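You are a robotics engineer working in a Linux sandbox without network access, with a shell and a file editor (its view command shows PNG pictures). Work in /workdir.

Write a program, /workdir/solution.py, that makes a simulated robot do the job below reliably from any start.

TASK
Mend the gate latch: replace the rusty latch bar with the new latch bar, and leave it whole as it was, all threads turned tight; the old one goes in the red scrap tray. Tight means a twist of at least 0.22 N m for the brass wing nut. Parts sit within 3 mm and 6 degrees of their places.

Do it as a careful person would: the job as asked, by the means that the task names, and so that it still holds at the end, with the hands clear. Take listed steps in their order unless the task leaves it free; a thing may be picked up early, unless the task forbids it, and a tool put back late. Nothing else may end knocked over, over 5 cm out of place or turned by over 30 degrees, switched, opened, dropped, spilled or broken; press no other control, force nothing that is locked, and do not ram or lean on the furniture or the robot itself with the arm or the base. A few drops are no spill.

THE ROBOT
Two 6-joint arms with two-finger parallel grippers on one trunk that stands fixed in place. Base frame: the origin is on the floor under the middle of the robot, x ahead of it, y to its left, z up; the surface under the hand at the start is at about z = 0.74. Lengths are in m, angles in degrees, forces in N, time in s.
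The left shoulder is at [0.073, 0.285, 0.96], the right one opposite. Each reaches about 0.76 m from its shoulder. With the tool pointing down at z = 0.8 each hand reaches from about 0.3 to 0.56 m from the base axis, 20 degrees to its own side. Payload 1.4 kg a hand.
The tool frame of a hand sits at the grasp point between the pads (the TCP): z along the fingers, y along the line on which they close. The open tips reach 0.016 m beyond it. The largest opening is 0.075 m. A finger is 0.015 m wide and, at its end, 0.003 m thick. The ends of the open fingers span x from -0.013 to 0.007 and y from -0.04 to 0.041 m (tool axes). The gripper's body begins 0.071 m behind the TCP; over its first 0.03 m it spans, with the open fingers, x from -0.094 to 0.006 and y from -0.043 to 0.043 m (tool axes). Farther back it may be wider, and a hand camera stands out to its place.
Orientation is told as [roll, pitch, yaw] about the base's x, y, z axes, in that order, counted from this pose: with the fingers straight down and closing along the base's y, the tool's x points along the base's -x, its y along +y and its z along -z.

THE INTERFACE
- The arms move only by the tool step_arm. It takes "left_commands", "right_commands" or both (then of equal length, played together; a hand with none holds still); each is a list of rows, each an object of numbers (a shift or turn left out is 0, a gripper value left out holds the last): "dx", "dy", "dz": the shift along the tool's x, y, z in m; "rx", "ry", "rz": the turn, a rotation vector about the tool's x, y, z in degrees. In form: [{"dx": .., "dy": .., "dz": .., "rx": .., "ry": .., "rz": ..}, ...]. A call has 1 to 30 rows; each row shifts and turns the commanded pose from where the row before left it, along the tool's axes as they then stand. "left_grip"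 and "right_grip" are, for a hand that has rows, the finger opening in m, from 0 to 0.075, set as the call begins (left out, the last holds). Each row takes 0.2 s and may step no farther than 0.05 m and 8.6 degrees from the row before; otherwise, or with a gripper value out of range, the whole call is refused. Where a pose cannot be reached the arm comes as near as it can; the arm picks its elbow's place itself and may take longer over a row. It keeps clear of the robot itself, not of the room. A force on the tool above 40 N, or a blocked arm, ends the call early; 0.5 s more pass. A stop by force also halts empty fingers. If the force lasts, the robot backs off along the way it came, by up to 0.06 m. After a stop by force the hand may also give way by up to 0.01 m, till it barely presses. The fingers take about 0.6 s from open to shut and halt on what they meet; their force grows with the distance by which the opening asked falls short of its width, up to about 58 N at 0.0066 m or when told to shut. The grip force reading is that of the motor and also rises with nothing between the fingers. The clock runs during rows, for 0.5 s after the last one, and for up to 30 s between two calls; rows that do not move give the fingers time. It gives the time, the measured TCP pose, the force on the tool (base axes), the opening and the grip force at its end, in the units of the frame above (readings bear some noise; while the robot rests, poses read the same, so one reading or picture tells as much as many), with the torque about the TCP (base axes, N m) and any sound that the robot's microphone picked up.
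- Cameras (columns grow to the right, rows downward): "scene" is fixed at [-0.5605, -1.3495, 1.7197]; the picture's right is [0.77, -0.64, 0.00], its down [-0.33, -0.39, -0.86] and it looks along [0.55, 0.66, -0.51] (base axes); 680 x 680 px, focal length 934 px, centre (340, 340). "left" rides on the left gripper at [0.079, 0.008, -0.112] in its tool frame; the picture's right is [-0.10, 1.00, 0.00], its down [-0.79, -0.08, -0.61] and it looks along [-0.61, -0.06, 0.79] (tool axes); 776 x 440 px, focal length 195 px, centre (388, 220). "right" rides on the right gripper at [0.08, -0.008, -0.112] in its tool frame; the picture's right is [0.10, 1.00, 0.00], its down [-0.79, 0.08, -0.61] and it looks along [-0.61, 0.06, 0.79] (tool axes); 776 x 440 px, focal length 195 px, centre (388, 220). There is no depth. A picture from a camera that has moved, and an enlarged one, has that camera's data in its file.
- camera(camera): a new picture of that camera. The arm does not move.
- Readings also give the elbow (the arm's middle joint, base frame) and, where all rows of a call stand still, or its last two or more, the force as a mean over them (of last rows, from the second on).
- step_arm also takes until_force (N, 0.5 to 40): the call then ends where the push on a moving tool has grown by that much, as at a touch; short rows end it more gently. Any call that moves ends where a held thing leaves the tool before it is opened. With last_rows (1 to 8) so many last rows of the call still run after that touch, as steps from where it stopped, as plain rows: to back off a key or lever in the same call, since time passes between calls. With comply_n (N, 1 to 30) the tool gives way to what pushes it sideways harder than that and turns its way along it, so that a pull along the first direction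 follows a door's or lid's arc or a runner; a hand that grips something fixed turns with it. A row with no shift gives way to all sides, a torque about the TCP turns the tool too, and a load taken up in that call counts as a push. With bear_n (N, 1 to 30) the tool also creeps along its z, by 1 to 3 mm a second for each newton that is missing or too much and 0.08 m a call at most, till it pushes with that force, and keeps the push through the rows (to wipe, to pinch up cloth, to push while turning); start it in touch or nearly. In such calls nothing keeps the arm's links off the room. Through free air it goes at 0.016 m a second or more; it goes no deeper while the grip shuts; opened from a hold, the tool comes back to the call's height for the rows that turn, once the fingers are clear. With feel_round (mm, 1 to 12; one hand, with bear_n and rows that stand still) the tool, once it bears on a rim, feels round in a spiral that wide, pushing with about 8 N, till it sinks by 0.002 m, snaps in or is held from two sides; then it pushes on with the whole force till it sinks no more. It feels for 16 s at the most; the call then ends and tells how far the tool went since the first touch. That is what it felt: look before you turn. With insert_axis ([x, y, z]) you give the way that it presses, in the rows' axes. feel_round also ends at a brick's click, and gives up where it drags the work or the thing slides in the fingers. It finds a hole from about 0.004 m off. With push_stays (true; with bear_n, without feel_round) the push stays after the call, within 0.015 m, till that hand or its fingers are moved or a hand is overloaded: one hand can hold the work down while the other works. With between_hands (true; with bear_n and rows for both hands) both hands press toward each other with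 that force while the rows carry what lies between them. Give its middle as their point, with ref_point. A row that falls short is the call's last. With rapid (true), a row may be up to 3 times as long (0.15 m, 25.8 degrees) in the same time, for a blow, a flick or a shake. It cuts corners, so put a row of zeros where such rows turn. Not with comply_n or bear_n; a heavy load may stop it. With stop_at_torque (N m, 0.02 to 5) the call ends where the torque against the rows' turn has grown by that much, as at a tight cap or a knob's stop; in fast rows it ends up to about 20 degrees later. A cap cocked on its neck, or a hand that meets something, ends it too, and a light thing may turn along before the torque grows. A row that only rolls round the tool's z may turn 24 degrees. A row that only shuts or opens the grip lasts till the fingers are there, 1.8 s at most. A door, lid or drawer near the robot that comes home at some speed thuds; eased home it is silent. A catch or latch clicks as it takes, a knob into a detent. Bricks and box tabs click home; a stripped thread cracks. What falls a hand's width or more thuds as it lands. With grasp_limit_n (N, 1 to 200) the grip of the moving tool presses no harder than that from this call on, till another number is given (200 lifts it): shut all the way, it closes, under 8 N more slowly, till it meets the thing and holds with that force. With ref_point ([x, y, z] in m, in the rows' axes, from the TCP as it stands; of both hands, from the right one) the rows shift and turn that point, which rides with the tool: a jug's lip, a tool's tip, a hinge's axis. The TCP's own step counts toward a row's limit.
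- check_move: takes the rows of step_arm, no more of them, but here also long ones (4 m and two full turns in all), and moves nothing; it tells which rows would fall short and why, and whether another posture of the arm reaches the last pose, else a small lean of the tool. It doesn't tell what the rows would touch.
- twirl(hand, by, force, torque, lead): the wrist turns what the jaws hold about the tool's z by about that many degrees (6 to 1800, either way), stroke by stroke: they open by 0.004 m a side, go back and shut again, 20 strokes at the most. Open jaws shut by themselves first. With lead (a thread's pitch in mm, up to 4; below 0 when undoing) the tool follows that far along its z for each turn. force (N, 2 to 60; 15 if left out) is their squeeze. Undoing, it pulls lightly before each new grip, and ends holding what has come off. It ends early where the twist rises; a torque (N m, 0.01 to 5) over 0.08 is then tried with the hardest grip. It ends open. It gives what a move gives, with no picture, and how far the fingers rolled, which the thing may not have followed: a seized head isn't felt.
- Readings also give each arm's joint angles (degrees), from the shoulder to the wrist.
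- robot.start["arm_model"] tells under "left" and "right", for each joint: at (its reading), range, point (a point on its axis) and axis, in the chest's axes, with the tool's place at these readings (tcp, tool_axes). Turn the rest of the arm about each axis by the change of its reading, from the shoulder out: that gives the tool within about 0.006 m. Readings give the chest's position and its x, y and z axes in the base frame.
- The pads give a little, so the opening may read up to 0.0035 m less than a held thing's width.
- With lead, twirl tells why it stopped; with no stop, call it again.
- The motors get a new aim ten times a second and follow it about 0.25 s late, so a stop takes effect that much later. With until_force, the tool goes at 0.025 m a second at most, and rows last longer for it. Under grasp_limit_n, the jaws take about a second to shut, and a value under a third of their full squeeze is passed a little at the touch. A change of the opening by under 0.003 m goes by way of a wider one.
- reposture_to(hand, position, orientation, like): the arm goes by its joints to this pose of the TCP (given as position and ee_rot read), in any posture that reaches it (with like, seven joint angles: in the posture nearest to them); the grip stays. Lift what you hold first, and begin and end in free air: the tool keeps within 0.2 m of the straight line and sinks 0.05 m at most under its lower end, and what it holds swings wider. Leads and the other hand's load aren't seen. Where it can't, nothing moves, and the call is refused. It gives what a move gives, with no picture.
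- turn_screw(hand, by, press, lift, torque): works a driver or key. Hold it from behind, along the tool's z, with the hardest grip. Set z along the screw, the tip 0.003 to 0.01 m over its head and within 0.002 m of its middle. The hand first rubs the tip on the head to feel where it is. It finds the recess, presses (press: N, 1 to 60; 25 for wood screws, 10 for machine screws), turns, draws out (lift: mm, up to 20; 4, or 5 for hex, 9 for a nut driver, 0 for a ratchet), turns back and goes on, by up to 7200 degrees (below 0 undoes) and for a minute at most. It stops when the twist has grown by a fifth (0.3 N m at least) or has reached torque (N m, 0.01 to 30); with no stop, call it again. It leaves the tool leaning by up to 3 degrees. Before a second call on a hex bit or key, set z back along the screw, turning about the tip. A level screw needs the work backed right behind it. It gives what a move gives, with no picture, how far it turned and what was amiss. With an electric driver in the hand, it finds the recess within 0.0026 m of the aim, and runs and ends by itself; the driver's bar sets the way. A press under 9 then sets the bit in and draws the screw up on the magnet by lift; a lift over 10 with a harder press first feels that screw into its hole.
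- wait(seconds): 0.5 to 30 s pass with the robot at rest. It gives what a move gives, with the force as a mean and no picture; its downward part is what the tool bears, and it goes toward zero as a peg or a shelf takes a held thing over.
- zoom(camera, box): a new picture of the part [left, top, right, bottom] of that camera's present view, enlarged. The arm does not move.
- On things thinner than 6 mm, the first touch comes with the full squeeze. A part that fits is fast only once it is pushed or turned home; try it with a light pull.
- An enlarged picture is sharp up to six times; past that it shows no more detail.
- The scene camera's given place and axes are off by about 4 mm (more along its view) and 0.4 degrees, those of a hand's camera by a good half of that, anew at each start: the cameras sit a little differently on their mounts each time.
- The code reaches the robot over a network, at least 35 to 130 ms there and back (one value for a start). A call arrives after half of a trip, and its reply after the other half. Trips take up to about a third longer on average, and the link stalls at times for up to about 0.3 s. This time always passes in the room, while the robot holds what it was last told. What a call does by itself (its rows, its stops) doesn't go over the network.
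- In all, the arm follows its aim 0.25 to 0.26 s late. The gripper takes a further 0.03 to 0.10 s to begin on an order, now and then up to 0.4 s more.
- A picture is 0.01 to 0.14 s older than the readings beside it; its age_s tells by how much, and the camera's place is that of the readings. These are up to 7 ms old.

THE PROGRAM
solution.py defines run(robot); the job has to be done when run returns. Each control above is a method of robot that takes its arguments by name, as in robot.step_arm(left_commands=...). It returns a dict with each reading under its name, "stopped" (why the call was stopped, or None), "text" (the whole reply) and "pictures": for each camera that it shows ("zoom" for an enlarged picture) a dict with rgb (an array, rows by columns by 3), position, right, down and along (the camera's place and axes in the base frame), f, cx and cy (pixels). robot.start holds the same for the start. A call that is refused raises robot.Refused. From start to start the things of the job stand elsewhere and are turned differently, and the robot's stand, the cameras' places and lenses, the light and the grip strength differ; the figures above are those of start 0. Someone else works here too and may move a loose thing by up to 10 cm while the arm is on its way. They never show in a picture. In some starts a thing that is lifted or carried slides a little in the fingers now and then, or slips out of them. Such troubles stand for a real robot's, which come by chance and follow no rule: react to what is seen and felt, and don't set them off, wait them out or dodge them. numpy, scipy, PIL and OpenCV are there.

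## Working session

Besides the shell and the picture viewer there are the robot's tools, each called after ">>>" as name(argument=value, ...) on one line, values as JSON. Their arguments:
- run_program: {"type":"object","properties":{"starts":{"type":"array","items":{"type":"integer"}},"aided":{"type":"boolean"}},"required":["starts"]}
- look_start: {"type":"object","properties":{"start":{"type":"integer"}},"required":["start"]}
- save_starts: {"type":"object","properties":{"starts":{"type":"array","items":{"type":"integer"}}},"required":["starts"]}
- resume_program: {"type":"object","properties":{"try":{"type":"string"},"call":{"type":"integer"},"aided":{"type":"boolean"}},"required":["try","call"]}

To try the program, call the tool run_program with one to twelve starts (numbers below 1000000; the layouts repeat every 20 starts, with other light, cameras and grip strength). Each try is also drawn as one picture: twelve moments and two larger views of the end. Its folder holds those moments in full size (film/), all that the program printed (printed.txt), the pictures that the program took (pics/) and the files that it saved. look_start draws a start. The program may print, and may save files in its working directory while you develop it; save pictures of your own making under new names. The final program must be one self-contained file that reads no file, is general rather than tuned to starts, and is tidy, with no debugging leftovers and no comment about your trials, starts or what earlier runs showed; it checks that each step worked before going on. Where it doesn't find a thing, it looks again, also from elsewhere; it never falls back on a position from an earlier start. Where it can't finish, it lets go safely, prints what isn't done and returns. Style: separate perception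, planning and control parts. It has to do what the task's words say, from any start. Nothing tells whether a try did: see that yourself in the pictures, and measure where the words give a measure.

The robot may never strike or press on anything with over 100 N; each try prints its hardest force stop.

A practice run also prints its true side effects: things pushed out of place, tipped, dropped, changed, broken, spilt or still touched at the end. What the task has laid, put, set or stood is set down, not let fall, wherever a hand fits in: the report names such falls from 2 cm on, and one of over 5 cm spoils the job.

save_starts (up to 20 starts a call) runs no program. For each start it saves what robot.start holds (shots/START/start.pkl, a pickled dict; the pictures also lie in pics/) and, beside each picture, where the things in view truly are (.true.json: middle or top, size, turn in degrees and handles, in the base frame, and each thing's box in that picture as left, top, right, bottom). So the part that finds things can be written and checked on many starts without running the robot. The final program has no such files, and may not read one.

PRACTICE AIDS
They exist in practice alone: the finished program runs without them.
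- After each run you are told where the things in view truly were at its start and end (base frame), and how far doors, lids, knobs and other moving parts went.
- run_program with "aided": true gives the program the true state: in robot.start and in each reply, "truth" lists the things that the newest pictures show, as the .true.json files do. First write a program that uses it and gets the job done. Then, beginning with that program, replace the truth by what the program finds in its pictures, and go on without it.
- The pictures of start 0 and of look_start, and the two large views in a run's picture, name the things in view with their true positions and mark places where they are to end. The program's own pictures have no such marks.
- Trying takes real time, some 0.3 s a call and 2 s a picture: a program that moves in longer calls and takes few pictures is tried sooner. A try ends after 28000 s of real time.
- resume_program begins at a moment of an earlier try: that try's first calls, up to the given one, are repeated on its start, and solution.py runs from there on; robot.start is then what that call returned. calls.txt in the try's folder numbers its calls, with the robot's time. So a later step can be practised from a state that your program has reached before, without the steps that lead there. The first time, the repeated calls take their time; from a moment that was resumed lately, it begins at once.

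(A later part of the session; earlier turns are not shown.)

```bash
        arm.move([raised(goal, 22 * MM), goal], stride=0.008)
        if arm.lag > 5 * MM or not self.scene.measure(self.look(arm), part, spread(1.5, 1, 1, 2)):
            raise Trouble(f"the {part.name} is not between the fingers")
        arm.settle(part.pose @ grasp.pose, 1.0 * MM, tries=3)
        self.shut(arm, part, grasp)

    def shut(self, arm, part, grasp):
        arm.grip(0.0)
        if not max(1 * MM, grasp.width - 4.5 * MM) < arm.opening < grasp.width + 2.5 * MM:
            raise Trouble(f"the fingers have not got the {part.name}")

    def grab(self, part, targets, arms=None, grasps=None):
        """Grip a part so that it can go to one of the targets(part), and return the plan.

        Where no one grasp serves, the part is first moved to a better place."""
        def onward():
            return self.planner.transfer(part, targets(part), arms, grasps)

        for _ in range(5):
            plan = direct = onward()
            if not direct:
                relays = self.planner.relay_spots(part, onward)
                plan = self.planner.transfer(part, relays)
            if not plan:
                raise Trouble(f"no arm has room to take the {part.name}")
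            if self.hover(plan.arm, part, plan.grasp, plan.grasp.opening):
                self.close_in(plan.arm, part, plan.grasp)
                plan.arm.take_on(part)
                if direct:
                    return plan
                self.lift(plan.arm)
                self.put(plan.arm, relays)
        raise Trouble(f"the {part.name} does not stay put")

    def lift(self, arm):
        """Raise the held part, straight off the studs if it is among them."""
        part = arm.held
        lowest = apply(part.pose, part.kind.solid.extremes)[:, 2].min() - TABLE
        top = raised(arm.aim, 12 * MM + max(0.0, STUD_TOP - lowest) * (lowest > WOOD + 5 * MM))
        for goal in interpolate([arm.aim, top], 0.02):
            arm.follow(interpolate([arm.aim, goal], 0.005))
            if arm.lag < -8 * MM:
                raise Trouble(f"the {part.name} is caught")
        self.check_hold(arm)

    def check_hold(self, arm):
        """Measure how the held part sits in the fingers."""
        part, view = arm.held, self.look(arm)
        if not any(self.scene.measure(view, part, sigma, arm.pose @ arm.in_hand)
                   for sigma in (spread(1.5, 1.5, 2, 2), spread(4, 4, 6, 5), spread(6, 6, 15, 8))):
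            raise Trouble(f"the {part.name} has shifted in the fingers")
        arm.in_hand = inverse(arm.pose) @ part.pose

    def bring(self, arm, targets, height):
        """Carry the held part to so high over the best of some targets, and return that."""
        plan = self.planner.transfer(arm.held, targets, [arm], [arm.hold])
        if not plan:
            raise Trouble(f"there is no room to put the {arm.held.name} down")
        self.travel(arm, raised(plan.target @ arm.hold.pose, height))
        return plan.target

    def press_down(self, arm, goal, farthest=16):
        """Lower the hand to goal, and on till what it holds bears on something."""
        for depth in np.arange(3, farthest, 2) * MM:
            arm.follow(interpolate([arm.aim, raised(goal, -depth)], 0.003))
            if arm.lag > 2.2 * MM:
                return
        raise Trouble(f"the {arm.held.name} has not touched down")

    def let_go(self, arm, opening=None):
        """Open the fingers where they are and draw them up."""
        arm.give_up()
        arm.follow([arm.pose])
        arm.grip(opening or min(self.WIDE_OPEN, arm.opening + 13 * MM))
        arm.move([raised(arm.aim, np.clip(0.9 - arm.aim[2, 3], 0, Planner.HOVER))], stride=0.01)

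    def put(self, arm, targets):
        """Set the held part down at the best of some targets, and see how it lies."""
        part, target = arm.held, self.bring(arm, targets, 12 * MM)
        with contextlib.suppress(Trouble):
            self.check_hold(arm)
        self.press_down(arm, target @ arm.hold.pose)
        self.let_go(arm)
        view = self.look(arm)
        if not (self.scene.measure(view, part) or self.scene.seek(view, part, shift(*part.middle), 0.05)):
            raise Trouble(f"the {part.name} does not lie where it was put")

    def move_part(self, part, targets):
        arm = self.grab(part, targets).arm
        self.lift(arm)
        self.put(arm, targets(part))

    def over_seat(self, arm, height, yaw=0.0, aside=(0.0, 0.0)):
        """The tool's pose that has the held part so high over its seat."""
        return self.scene.seat(arm.held) @ planar(*aside, height, yaw) @ arm.hold.pose

    def need_room(self, arm, poses):
        if self.planner.room(arm, poses, arm.opening, arm.held).min() < -0.2:
            raise Trouble(f"the {arm.held.name} sits too far askew in the fingers")

    def thread_on(self, arm, sink, yaw=0.0):
        """Bring the held part's holes onto their studs, till it has sunk so far below their tops."""
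        part, scene = arm.held, self.scene
        mouth, holes = STUD_TOP - part.seat[2, 3], np.array(part.kind.holes) * MM
        self.need_room(arm, [self.over_seat(arm, mouth + 10 * MM, yaw)])
        self.travel(arm, self.over_seat(arm, mouth + 10 * MM, yaw))
        self.check_hold(arm)
        for aside in np.r_[np.zeros((2, 2)), circle(0.9 * MM, count=4), circle(1.6 * MM, count=5)]:
            way = [self.over_seat(arm, mouth + height * MM, yaw, aside) for height in (4, 2)]
            self.need_room(arm, way)
            arm.move(way, stride=0.004)
            self.check_hold(arm)
            above, *down = (self.over_seat(arm, mouth + height * MM, yaw, aside)
                            for height in (1.5, 0, -1, -2, -3.5, -5))
            arm.settle(above, 0.5 * MM, apply(arm.in_hand, holes))
            arm.follow(down)
            self.check_hold(arm)
            if scene.on_stud(part) and apply(scene.from_seat(part), holes)[:, 2].max() < mouth - sink:
                return
        raise Trouble(f"the {part.name} does not go onto its stud")

    def recover(self):
        """Set down whatever a hand still holds, let go and back off."""
        for arm in set(self.arms.values()) - self.resting:
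            with contextlib.suppress(Trouble):
                if arm.held and not self.scene.on_stud(arm.held):
                    self.put(arm, self.planner.free_spots(arm.held))
                    continue
            with contextlib.suppress(Trouble):
                if arm.held:
                    self.press_down(arm, arm.aim, farthest=200)
            with contextlib.suppress(Trouble):
                self.let_go(arm)
E
cat > src/i_job.py <<'E'
class NutWorker(Worker):
    """Undoing and tightening wing nuts, stroke by stroke."""

    FREE_HEIGHT = TABLE + STUD_TOP - 3 * MM
    TWIST = 0.38
    TWIST_AT_A_SLIP = 0.27
    TWIST_PER_DEGREE = 0.021
    MOST_TURNS = 10

    def __init__(self, robot):
        super().__init__(robot)
        self.tight = set()

    def plan_turning(self, nut):
        plan = self.planner.turning(nut)
        if not plan:
            raise Trouble(f"no arm has room to turn the {nut.name}")
        return plan

    def regrip(self, nut, plan, undoing):
        """The grasp on a nut that leaves the longest stroke, and the hand's yaw for it."""
        wings = yaw_of(self.scene.from_seat(nut))
        if undoing:
            yaw = plan.low + (wings + 90 - plan.low) % plan.period
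        else:
            yaw = plan.high - (plan.high - wings - 90) % plan.period
        return nut_grasp(yaw - wings, plan.lean), yaw

    def swing(self, nut, plan, yaws, heights, grip=None):
        """Turn the hand round a nut's stud between two yaws and two heights over the seat."""
        steps = np.linspace(*np.transpose([yaws, heights]), int(abs(yaws[1] - yaws[0]) / 15) + 2)
        plan.arm.follow([raised(self.scene.seat(nut), height) @ nut_grasp(yaw, plan.lean).pose
                         for yaw, height in steps[1:]], grip)

    def stroke(self, nut, plan, start, end, press=0.0):
        """Turn the gripped nut along its thread."""
        rise, height = PITCH * (end - start) / 360, self.scene.from_seat(nut)[2, 3] - press
        self.swing(nut, plan, (start, end), (height, height + rise))
        nut.pose = nut.pose @ planar(0, 0, rise, end - start)

    def centre_on_stud(self, nut, height):
        nut.pose = self.scene.seat(nut) @ planar(0, 0, height, yaw_of(self.scene.from_seat(nut)))

    def measure_on_stud(self, arm, nut):
        """Measure a nut on its stud and return its height over the seat."""
        scene, view = self.scene, self.look(arm)
        expected = scene.from_seat(nut)[2, 3]
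        if not scene.measure(view, nut, spread(0.7, 1, 1.5, 8)):
            raise Trouble(f"the {nut.name} is not as it was left")
        self.centre_on_stud(nut, (expected + scene.from_seat(nut)[2, 3]) / 2)
        return scene.from_seat(nut)[2, 3]

    def grip_on_stud(self, nut, plan, undoing):
        """Come down on a nut that is on its stud and grip it. Returns the hand's yaw."""
        grasp, yaw = self.regrip(nut, plan, undoing)
        before = yaw_of(nut.pose)
        if not self.hover(plan.arm, nut, grasp, Planner.ROUND_THE_WINGS):
            raise Trouble(f"the {nut.name} has moved")
        self.close_in(plan.arm, nut, grasp)
        self.centre_on_stud(nut, self.scene.from_seat(nut)[2, 3])
        return yaw + wrap(yaw_of(nut.pose) - before)

    def grip_anew(self, nut, plan, yaw, undoing):
        """Open, swing back and grip the nut again. Returns the hand's yaw."""
        arm, height = plan.arm, self.scene.from_seat(nut)[2, 3]
        self.swing(nut, plan, (yaw, yaw), (height, height), Planner.ROUND_THE_WINGS)
        grasp, start = self.regrip(nut, plan, undoing)
        self.swing(nut, plan, (yaw, start), (height, height))
        before = yaw_of(nut.pose)
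        self.measure_on_stud(arm, nut)
        change = wrap(yaw_of(nut.pose) - before)
        if abs(change) > 2:
            arm.move([nut.pose @ grasp.pose])
        arm.settle(nut.pose @ grasp.pose, 1.5 * MM, tries=2)
        self.shut(arm, nut, grasp)
        return start + change

    def comes_off(self, arm, nut):
        """Pull lightly on a gripped nut near the top of its stud. If it follows, keep it."""
        aim, before, resting = arm.aim, arm.pose[2, 3], nut.pose
        arm.take_on(nut)
        arm.follow([raised(aim, before - aim[2, 3] + lift * MM) for lift in (2.5, 5)])
        if arm.pose[2, 3] - before > 2.8 * MM:
            return True
        arm.follow([aim])
        arm.give_up()
        nut.pose = resting
        return False

    def unscrew(self, nut):
        """Undo a nut and lay it aside."""
        plan = self.plan_turning(nut)
        arm, yaw = plan.arm, self.grip_on_stud(nut, plan, undoing=True)
        self.tight.discard(nut)
        for _ in range(self.MOST_TURNS * 360 // plan.period):
            self.stroke(nut, plan, yaw, plan.high)
            if nut.pose[2, 3] > self.FREE_HEIGHT and self.comes_off(arm, nut):
                self.lift(arm)
                return self.put(arm, self.planner.free_spots(nut))
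            yaw = self.grip_anew(nut, plan, plan.high, undoing=True)
        raise Trouble(f"the {nut.name} does not come off")

    def fetch(self, nut, plan):
        """Pick a nut up in a grasp that serves for turning it."""
        def on_its_stud(_):
            return [(self.scene.seat(nut) @ planar(0, 0, 12 * MM, plan.high - yaw), 0.0) for yaw in yaws]

        yaws = range(0, 360, 90)
        self.grab(nut, on_its_stud, [plan.arm], [nut_grasp(yaw, plan.lean) for yaw in yaws])
        self.lift(plan.arm)

    def start_thread(self, nut, plan):
        """Turn the held nut onto its stud, pressing lightly, till it holds against a pull."""
        arm, scene, span = plan.arm, self.scene, plan.high - plan.low - 4
        for _ in range(3):
            yaw = plan.low + span - hand_angles(arm.hold.pose)[2]
            self.thread_on(arm, 0.5 * MM, yaw)
            height = scene.from_seat(nut)[2, 3]
            way = [self.over_seat(arm, height - 3 * MM - PITCH * angle / 360, yaw - angle)
                   for angle in np.linspace(0, span, int(span / 8) + 2)]
            self.need_room(arm, way)
            arm.follow(way)
            if not self.comes_off(arm, nut):
                return self.centre_on_stud(nut, height - PITCH * span / 360)
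        raise Trouble(f"the {nut.name} does not catch its thread")

    def turn_home(self, nut, plan, yaw, drags):
        """One stroke, in short steps once the nut is nearly down. Tells whether it got tight.

        drags collects what the wrist reads while the nut runs free."""
        twists = [0.15]
        while yaw > plan.low + 1:
            free_run = (self.scene.from_seat(nut)[2, 3] - 0.8 * MM) / PITCH * 360
            angle = max(free_run, (self.TWIST + 0.08 - max(twists[-1], 0.0)) / self.TWIST_PER_DEGREE)
            start, yaw = yaw, max(plan.low, yaw - angle)
            self.stroke(nut, plan, start, yaw, press=1 * MM)
            if free_run > 360:
                drags.append(plan.arm.torque[2])
                continue
            twists.append(plan.arm.torque[2] - max(0.05, np.median(drags)))
            if twists[-1] > self.TWIST or min(twists[-3:]) > self.TWIST_AT_A_SLIP:
                return True
        return False

    def screw_tight(self, nut):
        """Put a nut on and turn it till the twist is well over what counts as tight."""
        plan, drags = self.plan_turning(nut), [0.1]
        arm, yaw = plan.arm, None
        if self.scene.on_stud(nut):
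            yaw = self.grip_on_stud(nut, plan, undoing=False)
            self.comes_off(arm, nut)
        else:
            self.fetch(nut, plan)
        if arm.held:
            self.start_thread(nut, plan)
            yaw = self.grip_anew(nut, plan, plan.low, undoing=False)
        for _ in range(self.MOST_TURNS * 360 // plan.period):
            if self.turn_home(nut, plan, yaw, drags):
                self.tight.add(nut)
                self.let_go(arm, Planner.ROUND_THE_WINGS)
                if self.measure_on_stud(arm, nut) > 2 * MM:
                    self.unscrew(nut)
                return
            yaw = self.grip_anew(nut, plan, plan.low, undoing=False)
        raise Trouble(f"the {nut.name} does not get tight")


class Mender(NutWorker):
    """The job: it always does next what the places of the parts show to be missing."""

    ATTEMPTS = 7

    def __init__(self, robot):
        super().__init__(robot)
        self.surveyed, self.unchecked = False, set()

    def survey(self, board):
        """Let each arm learn its errors from several views of the board, and look round."""
        scene = self.scene
        for side, thing, end in (("left", scene.tray, -0.12), ("right", scene.new_bar, 0.1)):
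            arm = self.arms[side]
            for yaw, height, share in ((0, 0.92, 1), (60, 0.87, 0.6), (-60, 0.87, 0.8), (0, 0.95, 1)):
                self.overlook(apply(board.pose, (end * share, 0, 0)), [arm], yaw, height)
                self.look(arm)
            view = self.look(arm, wide=True)
            if scene.leaflet.pose is not None:
                scene.seek(view, scene.leaflet, scene.leaflet.pose, 0.04, Scene.SURE)
            if scene.seek(view, thing, arm.pose, 0.4) < Scene.SURE:
                self.lost.add(thing)
        self.surveyed = True

    def set_upright(self, part):
        self.move_part(part, self.planner.righting_spots)

    def lay_aside(self, part):
        self.move_part(part, self.planner.free_spots)

    def scrap(self, bar):
        """Lay the bar in the tray, which is looked for before the bar is taken and on arrival."""
        scene, spots = self.scene, self.planner.tray_spots
        self.find(scene.tray)
        if scene.in_tray(bar):
            return
        arm = self.grab(bar, spots).arm
        self.lift(arm)
        self.bring(arm, spots(bar), 45 * MM)
        self.check_hold(arm)
        if not scene.seek(self.look(arm, wide=True), scene.tray, scene.tray.pose, 0.15, 0.6):
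            raise Trouble("the scrap tray is not where it was")
        self.bring(arm, spots(bar), 40 * MM)
        self.put(arm, spots(bar))

    def fit(self, part):
        """Lay a part over its studs and down on its seat, or straighten it there."""
        def seats(_):
            return [(scene.seat(part) @ turn(z=yaw), 2.0 * bool(yaw))
                    for yaw in range(0, 360, part.kind.symmetry)]

        scene, symmetry = self.scene, part.kind.symmetry
        plan = self.grab(part, seats)
        arm, yaw = plan.arm, yaw_of(inverse(scene.seat(part)) @ plan.target)
        part.pose = part.pose @ turn(z=-symmetry * round(yaw / symmetry))
        arm.take_on(part)
        if not scene.on_stud(part) or apart(part.pose, scene.seat(part), part.kind.solid.extremes) > 0.025:
            self.lift(arm)
            self.thread_on(arm, 2 * MM)
        arm.follow(interpolate([arm.aim, self.over_seat(arm, 1.5 * MM)], 0.003))
        self.check_hold(arm)
        self.press_down(arm, self.over_seat(arm, 0.0))
        self.let_go(arm)
        self.unchecked |= {part, scene.new_bar}
        if not scene.measure(self.look(arm), part):
            raise Trouble(f"the {part.name} does not lie where it was put")

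    def fasten(self, nut):
        self.unchecked |= {nut, self.scene.new_bar, self.scene.rosette, self.scene.strap}
        self.screw_tight(nut)

    def inspect(self, part):
        """Measure a fitted part once more."""
        arm = self.overlook(part.middle, height=0.865)
        self.unchecked.discard(part)
        if not self.scene.measure(self.look(arm), part):
            raise Trouble(f"the {part.name} is not as it was left")

    def steps(self):
        """What is still to be done, in its order."""
        scene = self.scene
        fittings = [scene.new_bar, scene.rosette, scene.strap]
        yield from ((self.find, thing) for thing in [scene.board, scene.tray] + scene.parts
                    if thing in self.lost)
        if not self.surveyed:
            yield self.survey, scene.board
        scrapped = scene.in_tray(scene.rusty_bar)
        yield from ((self.set_upright, part) for part in scene.parts[scrapped:]
                    if tilt_of(part.pose) > 45)
        if not scrapped:
            for part in scene.nuts + [scene.strap, scene.rosette]:
                if part.kind is NUT and scene.on_stud(part):
                    yield self.unscrew, part
                if not self.planner.lies_aside(part):
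                    yield self.lay_aside, part
            yield self.scrap, scene.rusty_bar
        if not self.tight:
            yield from ((self.fit, part) for part in fittings if not scene.seated(part))
            if scene.new_bar in self.unchecked:
                yield self.inspect, scene.new_bar
        yield from ((self.fasten, nut) for nut in scene.nuts if nut not in self.tight)
        yield from ((self.inspect, part) for part in fittings if part in self.unchecked)

    def shortcomings(self):
        scene = self.scene
        if not self.surveyed or scene.tray.pose is None or scene.new_bar.pose is None:
            return ["the job is not begun"]
        return (["the rusty bar is not in the scrap tray"] * (not scene.in_tray(scene.rusty_bar))
                + [f"the {part.name} is not in its place" for part in scene.parts[1:]
                   if part in self.lost or not scene.seated(part)]
                + [f"the {nut.name} is not tight" for nut in scene.nuts if nut not in self.tight])

    def mend(self):
        attempts = collections.Counter()
        while (step := next(self.steps(), None)) and attempts[step] < self.ATTEMPTS:
            action, thing = step
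            attempts[step] += action != self.find
            try:
                action(thing)
            except Trouble as trouble:
                print(f"Setback: {trouble}.")
                attempts[step] += self.ATTEMPTS / 2 * (action == self.find)
                self.recover()
                self.lost.add(thing)
        for arm in self.arms.values():
            with contextlib.suppress(Trouble):
                self.rest(arm)
        missing = self.shortcomings()
        print(f"Not done: {'; '.join(missing)}." if missing else "The gate latch is mended.")


def run(robot):
    Mender(robot).mend()
E
sh mk.sh; python3 --version
```

```text
Python 3.13.15
```

```bash
cd /workdir && ls && wc -l src/*.py dev.py && cat mk.sh && cat src/a_geometry.py src/b_models.py
```

```text
F.pkl
P1.pkl
ba.py
dev.py
exp0.py
exp1.py
exp2.py
mk.sh
mont.py
par.sh
pics
pm.py
poses3.pkl
replay.py
runs
shots
sn.py
solution.py
src
src_old
src_v1
start0
sub.py
t1.py
t10.py
t11.py
t12.py
t13.py
t14.py
t15.py
t16.py
t17.py
t18.py
t19.py
t2.py
t20.py
t21.py
t22.py
t3.py
t4.py
t5.py
t6.py
t7.py
t8.py
t9.py
tab.py
tr.sh
util.py
  225 src/a_geometry.py
  253 src/b_models.py
  241 src/c_fit.py
   90 src/d_scene.py
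  210 src/e_scene.py
  304 src/f_plan.py
  143 src/g_arm.py
  229 src/h_job.py
  300 src/i_job.py
   76 dev.py
 2071 total
cd /workdir; (for f in src/*.py "$@"; do cat $f; echo; echo; done) > solution.py; python3 -c "import solution"
"""Mend the gate latch: swap the rusty bar for the new one and screw the latch together again.

The hand cameras measure every part against a solid model of it. The latch board is the
reference from which each arm learns how far its true pose lies from its readings.
"""
import collections
import contextlib
import itertools
from dataclasses import dataclass

import cv2
import numpy as np
from scipy.spatial import ConvexHull
from scipy.spatial.transform import Rotation

# ======================================================================================
# Geometry: poses are 4 x 4 matrices in metres, angles are in degrees unless told otherwise
# ======================================================================================

MM = 0.001
DEG = np.pi / 180
FINGERS_DOWN = np.diag([-1.0, 1.0, -1.0, 1.0])


def frame(rotation, position):
    pose = np.eye(4)
    pose[:3, :3], pose[:3, 3] = rotation, position
    return pose


def shift(x=0.0, y=0.0, z=0.0):
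    return frame(np.eye(3), (x, y, z))


def rodrigues(vector):
    return cv2.Rodrigues(np.array(vector, float))[0]


def turn(x=0.0, y=0.0, z=0.0):
    return frame(rodrigues(np.array([x, y, z]) * DEG), 0.0)


def planar(x, y, z, yaw):
    return shift(x, y, z) @ turn(z=yaw)


def inverse(pose):
    return frame(pose[:3, :3].T, -pose[:3, :3].T @ pose[:3, 3])


def apply(pose, points):
    """Carry points by a pose, or a list of points by each of a stack of poses."""
    origin = pose[:3, 3] if pose.ndim == 2 else pose[:, None, :3, 3]
    return np.asarray(points, float) @ np.swapaxes(pose[..., :3, :3], -1, -2) + origin


def raised(pose, height):
    return shift(z=height) @ pose


def from_vector(vector):
    """The pose for a shift and a rotation vector in radians."""
    return frame(rodrigues(vector[3:]), vector[:3])


def to_vector(pose):
    return np.r_[pose[:3, 3], Rotation.from_matrix(pose[:3, :3]).as_rotvec()]


def difference(goal, pose):
    """Shift and rotation vector, in the outer frame's axes, that take pose to goal."""
    rotation = Rotation.from_matrix(goal[..., :3, :3] @ np.swapaxes(pose[..., :3, :3], -1, -2))
    return np.concatenate([goal[..., :3, 3] - pose[..., :3, 3], rotation.as_rotvec()], axis=-1)


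def apart(one, two, points=((0.0, 0.0, 0.0),)):
    """The farthest that any of a body's points lies apart in two poses."""
    return np.linalg.norm(apply(one, points) - apply(two, points), axis=-1).max()


def displaced(pose, vector):
    return frame(rodrigues(vector[3:]) @ pose[:3, :3], pose[:3, 3] + vector[:3])


def yaw_of(pose):
    return np.arctan2(pose[1, 0] - pose[0, 1], pose[0, 0] + pose[1, 1]) / DEG


def tilt_of(pose):
    return np.arccos(np.clip(pose[2, 2], -1, 1)) / DEG


def wrap(angle, period=360.0):
    return (angle + period / 2) % period - period / 2


def unit(vectors):
    return vectors / (np.linalg.norm(vectors, axis=-1, keepdims=True) + 1e-12)


def orthonormal(matrix):
    left, _, right = np.linalg.svd(matrix)
    return left @ right


def spread(across, height, tilt, yaw):
    """Standard deviations of a pose, given in millimetres and degrees."""
    return np.array([across * MM, across * MM, height * MM, tilt * DEG, tilt * DEG, yaw * DEG])


def box_distance(points, low, high):
    return np.linalg.norm(points - np.clip(points, low, high), axis=-1)


def scattered(points, count):
    """So many of the points, as far from each other as may be."""
    chosen, gaps = [], np.linalg.norm(points - points.mean(axis=0), axis=1)
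    for _ in range(count):
        chosen.append(points[gaps.argmax()])
        gaps = np.minimum(gaps, np.linalg.norm(points - chosen[-1], axis=1))
    return np.array(chosen)


class Solid:
    """A rigid body made of convex pieces (corners in mm), with points along its edges.

    rims lists the mouths of its bores as (x, y, z, radius, facing up or down), and creases
    tells how many of the two creases of a bevel show in a picture."""

    def __init__(self, pieces, rims=(), spacing=2.0, creases=0):
        self.corners = [np.asarray(piece, float) * MM for piece in pieces]
        hulls = [ConvexHull(corners) for corners in self.corners]
        self.planes = [np.unique(hull.equations.round(7), axis=0) for hull in hulls]
        samples = np.array([s for hull in hulls for s in self._edges(hull, spacing * MM)])
        point, _, one, two = samples.transpose(1, 0, 2)
        probes = (one + two, one - two, two - one)
        filled = np.sum([self.distance(point + 0.1 * MM * unit(p)) < 0 for p in probes], axis=0)
        samples = list(samples[filled % 2 == 0]) + [s for rim in rims for s in self._rim(*rim)]
        self.points, self.tangents, self.face_a, self.face_b = np.array(samples).transpose(1, 0, 2)
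        outer = np.minimum(np.abs(self.face_a[:, 2]), np.abs(self.face_b[:, 2])) < 0.1
        bend = np.sum(self.face_a * self.face_b, axis=1)
        self.sharp = bend < np.where(creases + outer >= 2, 0.75, 0.5)
        self.extremes = scattered(self.points, 40)
        self.low, self.high = self.points.min(axis=0), self.points.max(axis=0)
        self.middle = (self.low + self.high) / 2

    @staticmethod
    def _edges(hull, spacing):
        for face, neighbours in enumerate(hull.neighbors):
            for corner, other in enumerate(neighbours):
                one, two = hull.equations[face, :3], hull.equations[other, :3]
                if other > face and one @ two < 0.9995:
                    start, end = hull.points[np.delete(hull.simplices[face], corner)]
                    count = max(1, round(np.linalg.norm(end - start) / spacing))
                    for share in (np.arange(count) + 0.5) / count:
                        yield start + share * (end - start), unit(end - start), one, two

    @staticmethod
    def _rim(x, y, z, radius, facing):
        for cos, sin in circle(1.0, count=24):
            point = np.array([x + radius * cos, y + radius * sin, z]) * MM
            yield np.array([point, (-sin, cos, 0), (0, 0, facing), (-cos, -sin, 0)])

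    def distance(self, points):
        """How far points lie outside the body, at the least; negative inside it."""
        return np.min([(points @ p[:, :3].T + p[:, 3]).max(axis=-1) for p in self.planes], axis=0)

    def hides(self, eye, points, margin=-0.05 * MM):
        """Which points lie behind the body, grown by margin, as seen from eye."""
        hidden = np.zeros(len(points), bool)
        rays = points - eye
        directions = unit(rays)
        for corners, planes in zip(self.corners, self.planes):
            middle = corners.mean(axis=0) - eye
            radius = np.linalg.norm(corners - eye - middle, axis=1).max() + abs(margin)
            near = np.flatnonzero(middle @ middle - (directions @ middle) ** 2 < radius ** 2)
            slope = rays[near] @ planes[:, :3].T + 1e-15
            crossing = (margin - planes[:, :3] @ eye - planes[:, 3]) / slope
            enters = np.where(slope < 0, crossing, 0.0).max(axis=1)
            leaves = np.where(slope > 0, crossing, 1.0).min(axis=1)
            hidden[near[enters < leaves]] = True
        return hidden

    def visible_edges(self, eye):
        """Indices of the points on contours and sharp creases that can be seen from eye."""
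        sight = eye - self.points
        front_a = np.sum(sight * self.face_a, axis=1) > 0
        front_b = np.sum(sight * self.face_b, axis=1) > 0
        index = np.flatnonzero((front_a != front_b) | (front_a & self.sharp))
        return index[~self.hides(eye, self.points[index])]


def circle(radius, x=0.0, y=0.0, count=32):
    angle = np.arange(count) * 2 * np.pi / count
    return np.c_[x + radius * np.cos(angle), y + radius * np.sin(angle)]


def mirrored(half):
    """The outline, symmetric about the x axis, of which half is the upper side."""
    return np.array(list(half) + [(x, -y) for x, y in reversed(half) if y], float)


def inset(outline, distance):
    sides = unit(np.roll(outline, -1, axis=0) - outline)
    inward = np.c_[-sides[:, 1], sides[:, 0]]
    inward *= np.sign(inward[0] @ (np.mean(outline, axis=0) - outline[0]))
    previous = np.roll(inward, 1, axis=0)
    mitre = (inward + previous) / (1 + np.sum(inward * previous, axis=1))[:, None]
    return outline + distance * mitre


def prism(outline, bottom, top, bevel=0.0):
    levels = [(outline, bottom + bevel), (outline, top - bevel)]
    if bevel:
        levels += [(inset(np.array(outline, float), bevel), z) for z in (bottom, top)]
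    return [(x, y, z) for ring, z in levels for x, y in ring]


def lathe(profile, x=0.0, y=0.0):
    """A round piece about an upright axis, from (radius, height) pairs."""
    return [(u, v, z) for radius, z in profile for u, v in circle(radius, x, y)]


def block(x0, x1, y0, y1, z0, z1):
    return list(itertools.product((x0, x1), (y0, y1), (z0, z1)))
# ======================================================================================
# The things of the job. Each has its origin in its underside, with z up
# ======================================================================================

TABLE = 0.74
WOOD = 28 * MM
STUD_TOP = 63.4 * MM
STUDS = {"pivot": (-125, 0), "near": (55, -34), "far": (55, 34)}
TRAY_FLOOR = 4 * MM
PITCH = 1.25 * MM
FINGERTIP = 16 * MM
LEANS = (0, -8, 8, -16, 16, -24, 24, -32, 32)
SIDELONG = [side * lean for lean in range(40, 125, 7) for side in (-1, 1)]


def board_model():
    pieces = [prism(mirrored([(-164.9, 64.8), (164.9, 64.8)]), 0.6, 27.2, 0.9),
              prism(mirrored([(-158, 0), (-140, 26), (23, 26)]), 28, 30.9, 0.6),
              prism(mirrored([(19.9, 26), (40.1, 52), (70, 52), (110.1, 0)]), 28, 30.9, 0.6)]
    for name, (x, y) in STUDS.items():
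        post = 37 if name == "pivot" else 46
        pieces += [prism(circle(10.9, x, y), 30.9, post),
                   lathe([(4, post), (4, 62.6), (3.2, STUD_TOP / MM)], x, y)]
    return Solid(pieces, spacing=4)


def bar_model():
    return Solid([prism(circle(15), 0, 8),
                  prism(mirrored([(8, 10.9), (241, 10.9), (245, 6.9)]), 0, 8, 0.6),
                  prism(circle(7, 100), 8, 18.7),
                  lathe([(7, 18.4), (11, 19.9), (11, 32), (5.9, 37)], 100)],
                 [(0, 0, 8, 4.35, 1)], spacing=7, creases=1)


def rosette_model():
    lobes = np.add.outer(np.arange(8) * 45, [-4, 4]).ravel() * DEG
    return Solid([prism(19.5 * np.c_[np.cos(lobes), np.sin(lobes)], 0, 8, 0.8)],
                 [(0, 0, 8, 4.35, 1)], creases=2)


def strap_model():
    ends = [prism(circle(13.04, 0, y), 0, 8) for y in (-34, 34)]
    return Solid(ends + [prism(mirrored([(-8.95, 28), (8.95, 28)]), 0, 8, 0.6)],
                 [(0, y, 8, 4.35, 1) for y in (-34, 34)])


def nut_model():
    wing = [(7, 2.5), (13.75, 5.25), (17.85, 12), (16.7, 20), (12.2, 20.85), (6.5, 10.1)]
    wings = [[(side * x, y, z) for x, z, y in prism(wing, -2.06, 2.06, 0.4)] for side in (-1, 1)]
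    return Solid([prism(circle(8.55), 0, 11.2)] + wings,
                 [(0, 0, 11.2, 4.15, 1), (0, 0, 0, 4.15, -1)], spacing=1.5)


def leaflet_model():
    return Solid([[(x, y + back, z) for x in (-210, 210) for y, z in ((-55, 0), (17, 297))
                   for back in (0, 2)]], spacing=6)


def leaflet_border(margin):
    """Points along the upper part of the leaflet's outline, so far outside it."""
    sides = [(side * (210 + margin), z) for side in (-1, 1) for z in range(80, 290, 25)]
    top = [(x, 297 + margin) for x in range(-195, 196, 39)]
    return [(x, 0.242 * z - 55, z) for x, z in sides + top]


def tray_border(margin):
    """Points along the tray's rim, so far outside it."""
    half = [(x, 55 + margin) for x in range(-120, 121, 60)] + [(150 + margin, y) for y in (-25, 25)]
    return [(side * x, side * y, 22) for x, y in half for side in (-1, 1)]


@dataclass(eq=False)
class Grasp:
    """The tool's pose in a part's frame, the part's width there, and how little it is liked."""

    pose: np.ndarray
    width: float
    dislike: float = 0.0

    @property
    def opening(self):
        return min(self.width + 15 * MM, 47 * MM)


def tool_at(point, yaw, lean):
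    """The tool's pose with the fingertips down at point (mm); it leans about its closing line."""
    clear = 4 * abs(np.cos(lean * DEG)) + 6 * abs(np.sin(lean * DEG))
    return (shift(*np.add(point, (0, 0, clear)) * MM) @ turn(z=yaw) @ turn(y=lean)
            @ FINGERS_DOWN @ shift(1.5 * MM, 0, 4 * MM - FINGERTIP))


def grasps_at(point, yaws, width, dislike=0.0, leans=LEANS):
    return [Grasp(tool_at(point, yaw, lean), width * MM, dislike) for yaw in yaws for lean in leans]


def nut_grasp(yaw, lean):
    """A wing nut is held by the hub at a yaw of 0 and by the tips of its wings at 90."""
    by_hub = abs(wrap(yaw, 180)) < 45
    return Grasp(tool_at((0, 0, 3), yaw, lean), (17 if by_hub else 35.7) * MM, 0.5 * by_hub)


@dataclass(eq=False)
class Kind:
    """What a thing looks like and, for a part, how it is taken. Lengths are in mm here."""

    solid: Solid
    paint: tuple                 # ranges of log red/green, green/blue, brightness; the table is 0
    spots: list                  # points that show that colour
    coarseness: float            # the step in which it is sought
    beside: list = ()            # for each spot, a point that does not show the colour
    least_seen: float = 0.5      # the share of its edges that has to be in view to know it by
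    symmetry: int = 360
    yaws: tuple = None           # the range of its yaw, if it cannot be turned just anyhow
    rests: tuple = ((0, 0),)     # the ways it can lie, as its roll and the height of its origin
    holes: tuple = ((0, 0, 0),)
    grasps: list = ()
    weight: float = 0


TAN = ((0.05, 0.14), (0.08, 0.22), (-1.1, 0.1))
RUST = ((0.22, 0.6), (0.1, 0.45), (-1.8, 0.1))
IRON = ((-0.08, 0.02), (-0.16, -0.035), (-2.2, 0.1))
BRASS = ((0.0, 0.45), (0.45, 2.5), (-2.2, 0.4))
RED = ((0.35, 1.5), (-0.1, 0.3), (-2.0, 0.1))
PAPER = ((-0.05, 0.05), (-0.06, 0.08), (-0.4, 0.4))

BOARD = Kind(board_model(), TAN,
             [(x, y, 28) for x in (-140, -80, -20, 110, 145) for y in (-50, 52)], 8)
TRAY = Kind(Solid([block(-150, 150, -54.5, 54.5, 0, 29)], spacing=5), RED,
            tray_border(-12), 8, tray_border(22), least_seen=0.4, symmetry=180)
TRAY_WALLS = Solid([np.multiply(wall, (side, side, 1)) for side in (-1, 1) for wall in
                    (block(-145, 145, 50, 55, 0, 30), block(145, 150, -55, 55, 0, 30))], spacing=20)
LEAFLET = Kind(leaflet_model(), PAPER, leaflet_border(-12), 8, leaflet_border(12),
               least_seen=0.18, yaws=(-112, -68))
BAR_GRASPS = [grasp for yaw in range(0, 360, 15)
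              for grasp in grasps_at((100, 0, 13), [yaw], 22, np.cos(yaw * DEG) ** 2)]
NEW_BAR, RUSTY_BAR = (
    Kind(bar_model(), paint, [(x, 0, 7) for x in (12, 40, 70, 100, 140, 170, 200, 235)], 5,
         rests=((0, 0), (95, 13), (-95, 13)), weight=4.0,
         grasps=BAR_GRASPS + grasps_at((100, 0, 20), (90, 270), 22, 1.0, SIDELONG))
    for paint in (IRON, RUST))
ROSETTE = Kind(rosette_model(), IRON, [(x, y, 7) for x, y in circle(12, count=8)], 2.5,
               symmetry=45, weight=0.6, grasps=grasps_at((0, 0, 1.5), np.arange(22.5, 360, 45), 36))
STRAP = Kind(strap_model(), IRON, [(0, y, 7) for y in (-43, -24, -8, 8, 24, 43)], 3,
             symmetry=180, weight=1.1, holes=((0, -34, 0), (0, 34, 0)),
             grasps=[grasp for y, width in ((0, 18), (-12, 18), (12, 18), (-34, 26), (34, 26))
                     for grasp in grasps_at((0, y, 1.5), (90, 270), width, abs(y) / 5)])
NUT = Kind(nut_model(), BRASS, [(-13, 0, 13), (13, 0, 13), (0, -6, 6), (0, 6, 6)], 2,
           symmetry=180, rests=((0, 0), (90, 8.5), (123, 13.3)), weight=0.25,
           grasps=[nut_grasp(yaw, lean) for yaw in range(0, 360, 90) for lean in LEANS]
           + grasps_at((0, 0, 5), (90, 270), 35.7, 1.0, SIDELONG)
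           + [grasp for x in (-13, 13) for grasp in grasps_at((x, 0, 12), (0, 180), 4.1, 4.0)])


@dataclass(eq=False)
class Thing:
    """One thing in the room: where it was last seen, and its seat in the board's frame."""

    name: str
    kind: Kind
    seat: np.ndarray = None
    pose: np.ndarray = None

    @property
    def middle(self):
        return apply(self.pose, self.kind.solid.middle)


# ======================================================================================
# The robot's body
# ======================================================================================


def finger_model(side):
    levels = [[(5.1, 0, 15), (-6.3, 0, 15), (6.0, 2.45, 15), (-6.3, 2, 15)],
              [(5.9, 0.65, -11.4), (-29.5, 0.65, -11.4), (5.3, 7.75, -11.4), (-29.5, 3, -11.4)],
              [(5.4, 3.9, -57.5), (-45.8, 3.9, -57.5), (6.0, 26.2, -57.5), (-45.8, 5, -57.5)]]
    return Solid([np.array(a + b) * (1, side, 1) for a, b in zip(levels, levels[1:])], spacing=1)


FINGERS = {side: finger_model(side) for side in (-1, 1)}
PALM = Solid([block(-94, 9, -66, 66, -76, -53), block(-94, 0, -40, 40, -220, -76)])


def on_both_fingers(poses, points, opening):
    """Where some points of a finger, in mm, lie on both fingers for a stack of tool poses."""
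    points = np.array(points) * MM + np.reshape(opening, (-1, 1, 1)) * (0, 0.5, 0)
    return apply(poses, np.concatenate([points, points * (1, -1, 1)], axis=1))


class Kinematics:
    """The joint chain of one arm. Joint angles are in radians, one set or a stack of them."""

    JOINTS = [0, 1, 3, 4, 5, 6]
    LEAST_ELBOW_BEND = 30 * DEG

    def __init__(self, model, chest):
        def listed(key):
            return np.array(model[key], float)[self.JOINTS]

        self.home = listed("at") * DEG
        self.limits = listed("range").T * DEG
        self.limits[0, 2] = self.LEAST_ELBOW_BEND
        self.points = apply(chest, listed("point"))
        self.axes = unit(listed("axis")) @ chest[:3, :3].T
        self.tool = chest @ frame(orthonormal(np.transpose(model["tool_axes"])), model["tcp"])
        self.twists = np.zeros((6, 4, 4))
        self.twists[:, :3, :3] = np.cross(np.eye(3), self.axes[:, None])
        self.twists[:, :3, 3] = np.cross(self.points, self.axes)

    def chain(self, joints):
        """The tool's pose, and a point and the direction of each joint's axis."""
        angles = (joints - self.home)[..., None, None]
        steps = (np.eye(4) + np.sin(angles) * self.twists
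                 + (1 - np.cos(angles)) * (self.twists @ self.twists))
        links = np.stack(list(itertools.accumulate(np.moveaxis(steps, -3, 0), np.matmul)), -3)
        points, axes = (np.einsum("...jab,jb->...ja", links[..., :3, :3], vectors)
                        for vectors in (self.points, self.axes))
        return links[..., 5, :, :] @ self.tool, points + links[..., :3, 3], axes

    def forward(self, joints):
        """The tool's pose, and for each joint the shift and turn that it gives the tool."""
        pose, points, axes = self.chain(joints)
        return pose, np.concatenate([np.cross(axes, pose[..., None, :3, 3] - points), axes], -1)

    def solve(self, goal, joints=None):
        """Joint angles, elbow up or near the given ones, for a pose, and whether they reach it."""
        if joints is None:
            away = goal[..., :2, 3] - self.points[0, :2]
            bearing = np.arctan2(away[..., 1], away[..., 0])
            roll = wrap(bearing - np.arctan2(-goal[..., 0, 1], goal[..., 1, 1]), 2 * np.pi)
            joints = np.stack(np.broadcast_arrays(bearing, 0.5, 1.9, 0.75, np.pi / 2, roll), -1)
        for _ in range(14):
            pose, slopes = self.forward(joints)
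            error = difference(goal, pose)
            reached = np.abs(error).max(axis=-1) < 2e-5
            if reached.all():
                break
            normal = slopes @ np.swapaxes(slopes, -1, -2) + 1e-5 * np.eye(6)
            step = np.linalg.solve(normal, slopes @ error[..., None])[..., 0]
            joints = joints + step / np.maximum(1.0, 2 * np.abs(step).max(axis=-1, keepdims=True))
        return joints, reached

    def balls(self, joints, opening):
        """Centres and radii of balls round camera, hand and wrist for a stack of postures."""
        poses, points, axes = self.chain(joints)
        body = apply(poses, np.array([(88, 0, -122), (-44, 0, -110), (-44, 0, -167)]) * MM)
        wrist = np.stack([body[:, 2] - 73 * MM * axes[:, 4], points[:, 3]], axis=1)
        palm = on_both_fingers(poses, [(-6.6, 43, -75), (-94, 43, -75)], 0.0)
        fingers = on_both_fingers(poses, [(6, 3, 16), (5.6, 14, -21), (5.3, 25, -58),
                                          (5.3, 25, -70), (-100, 25, -64)], opening)
        return (np.concatenate([body, wrist, palm, fingers], axis=1),
                np.array([22, 33, 33, 33, 40] + [0] * 14) * MM)
```

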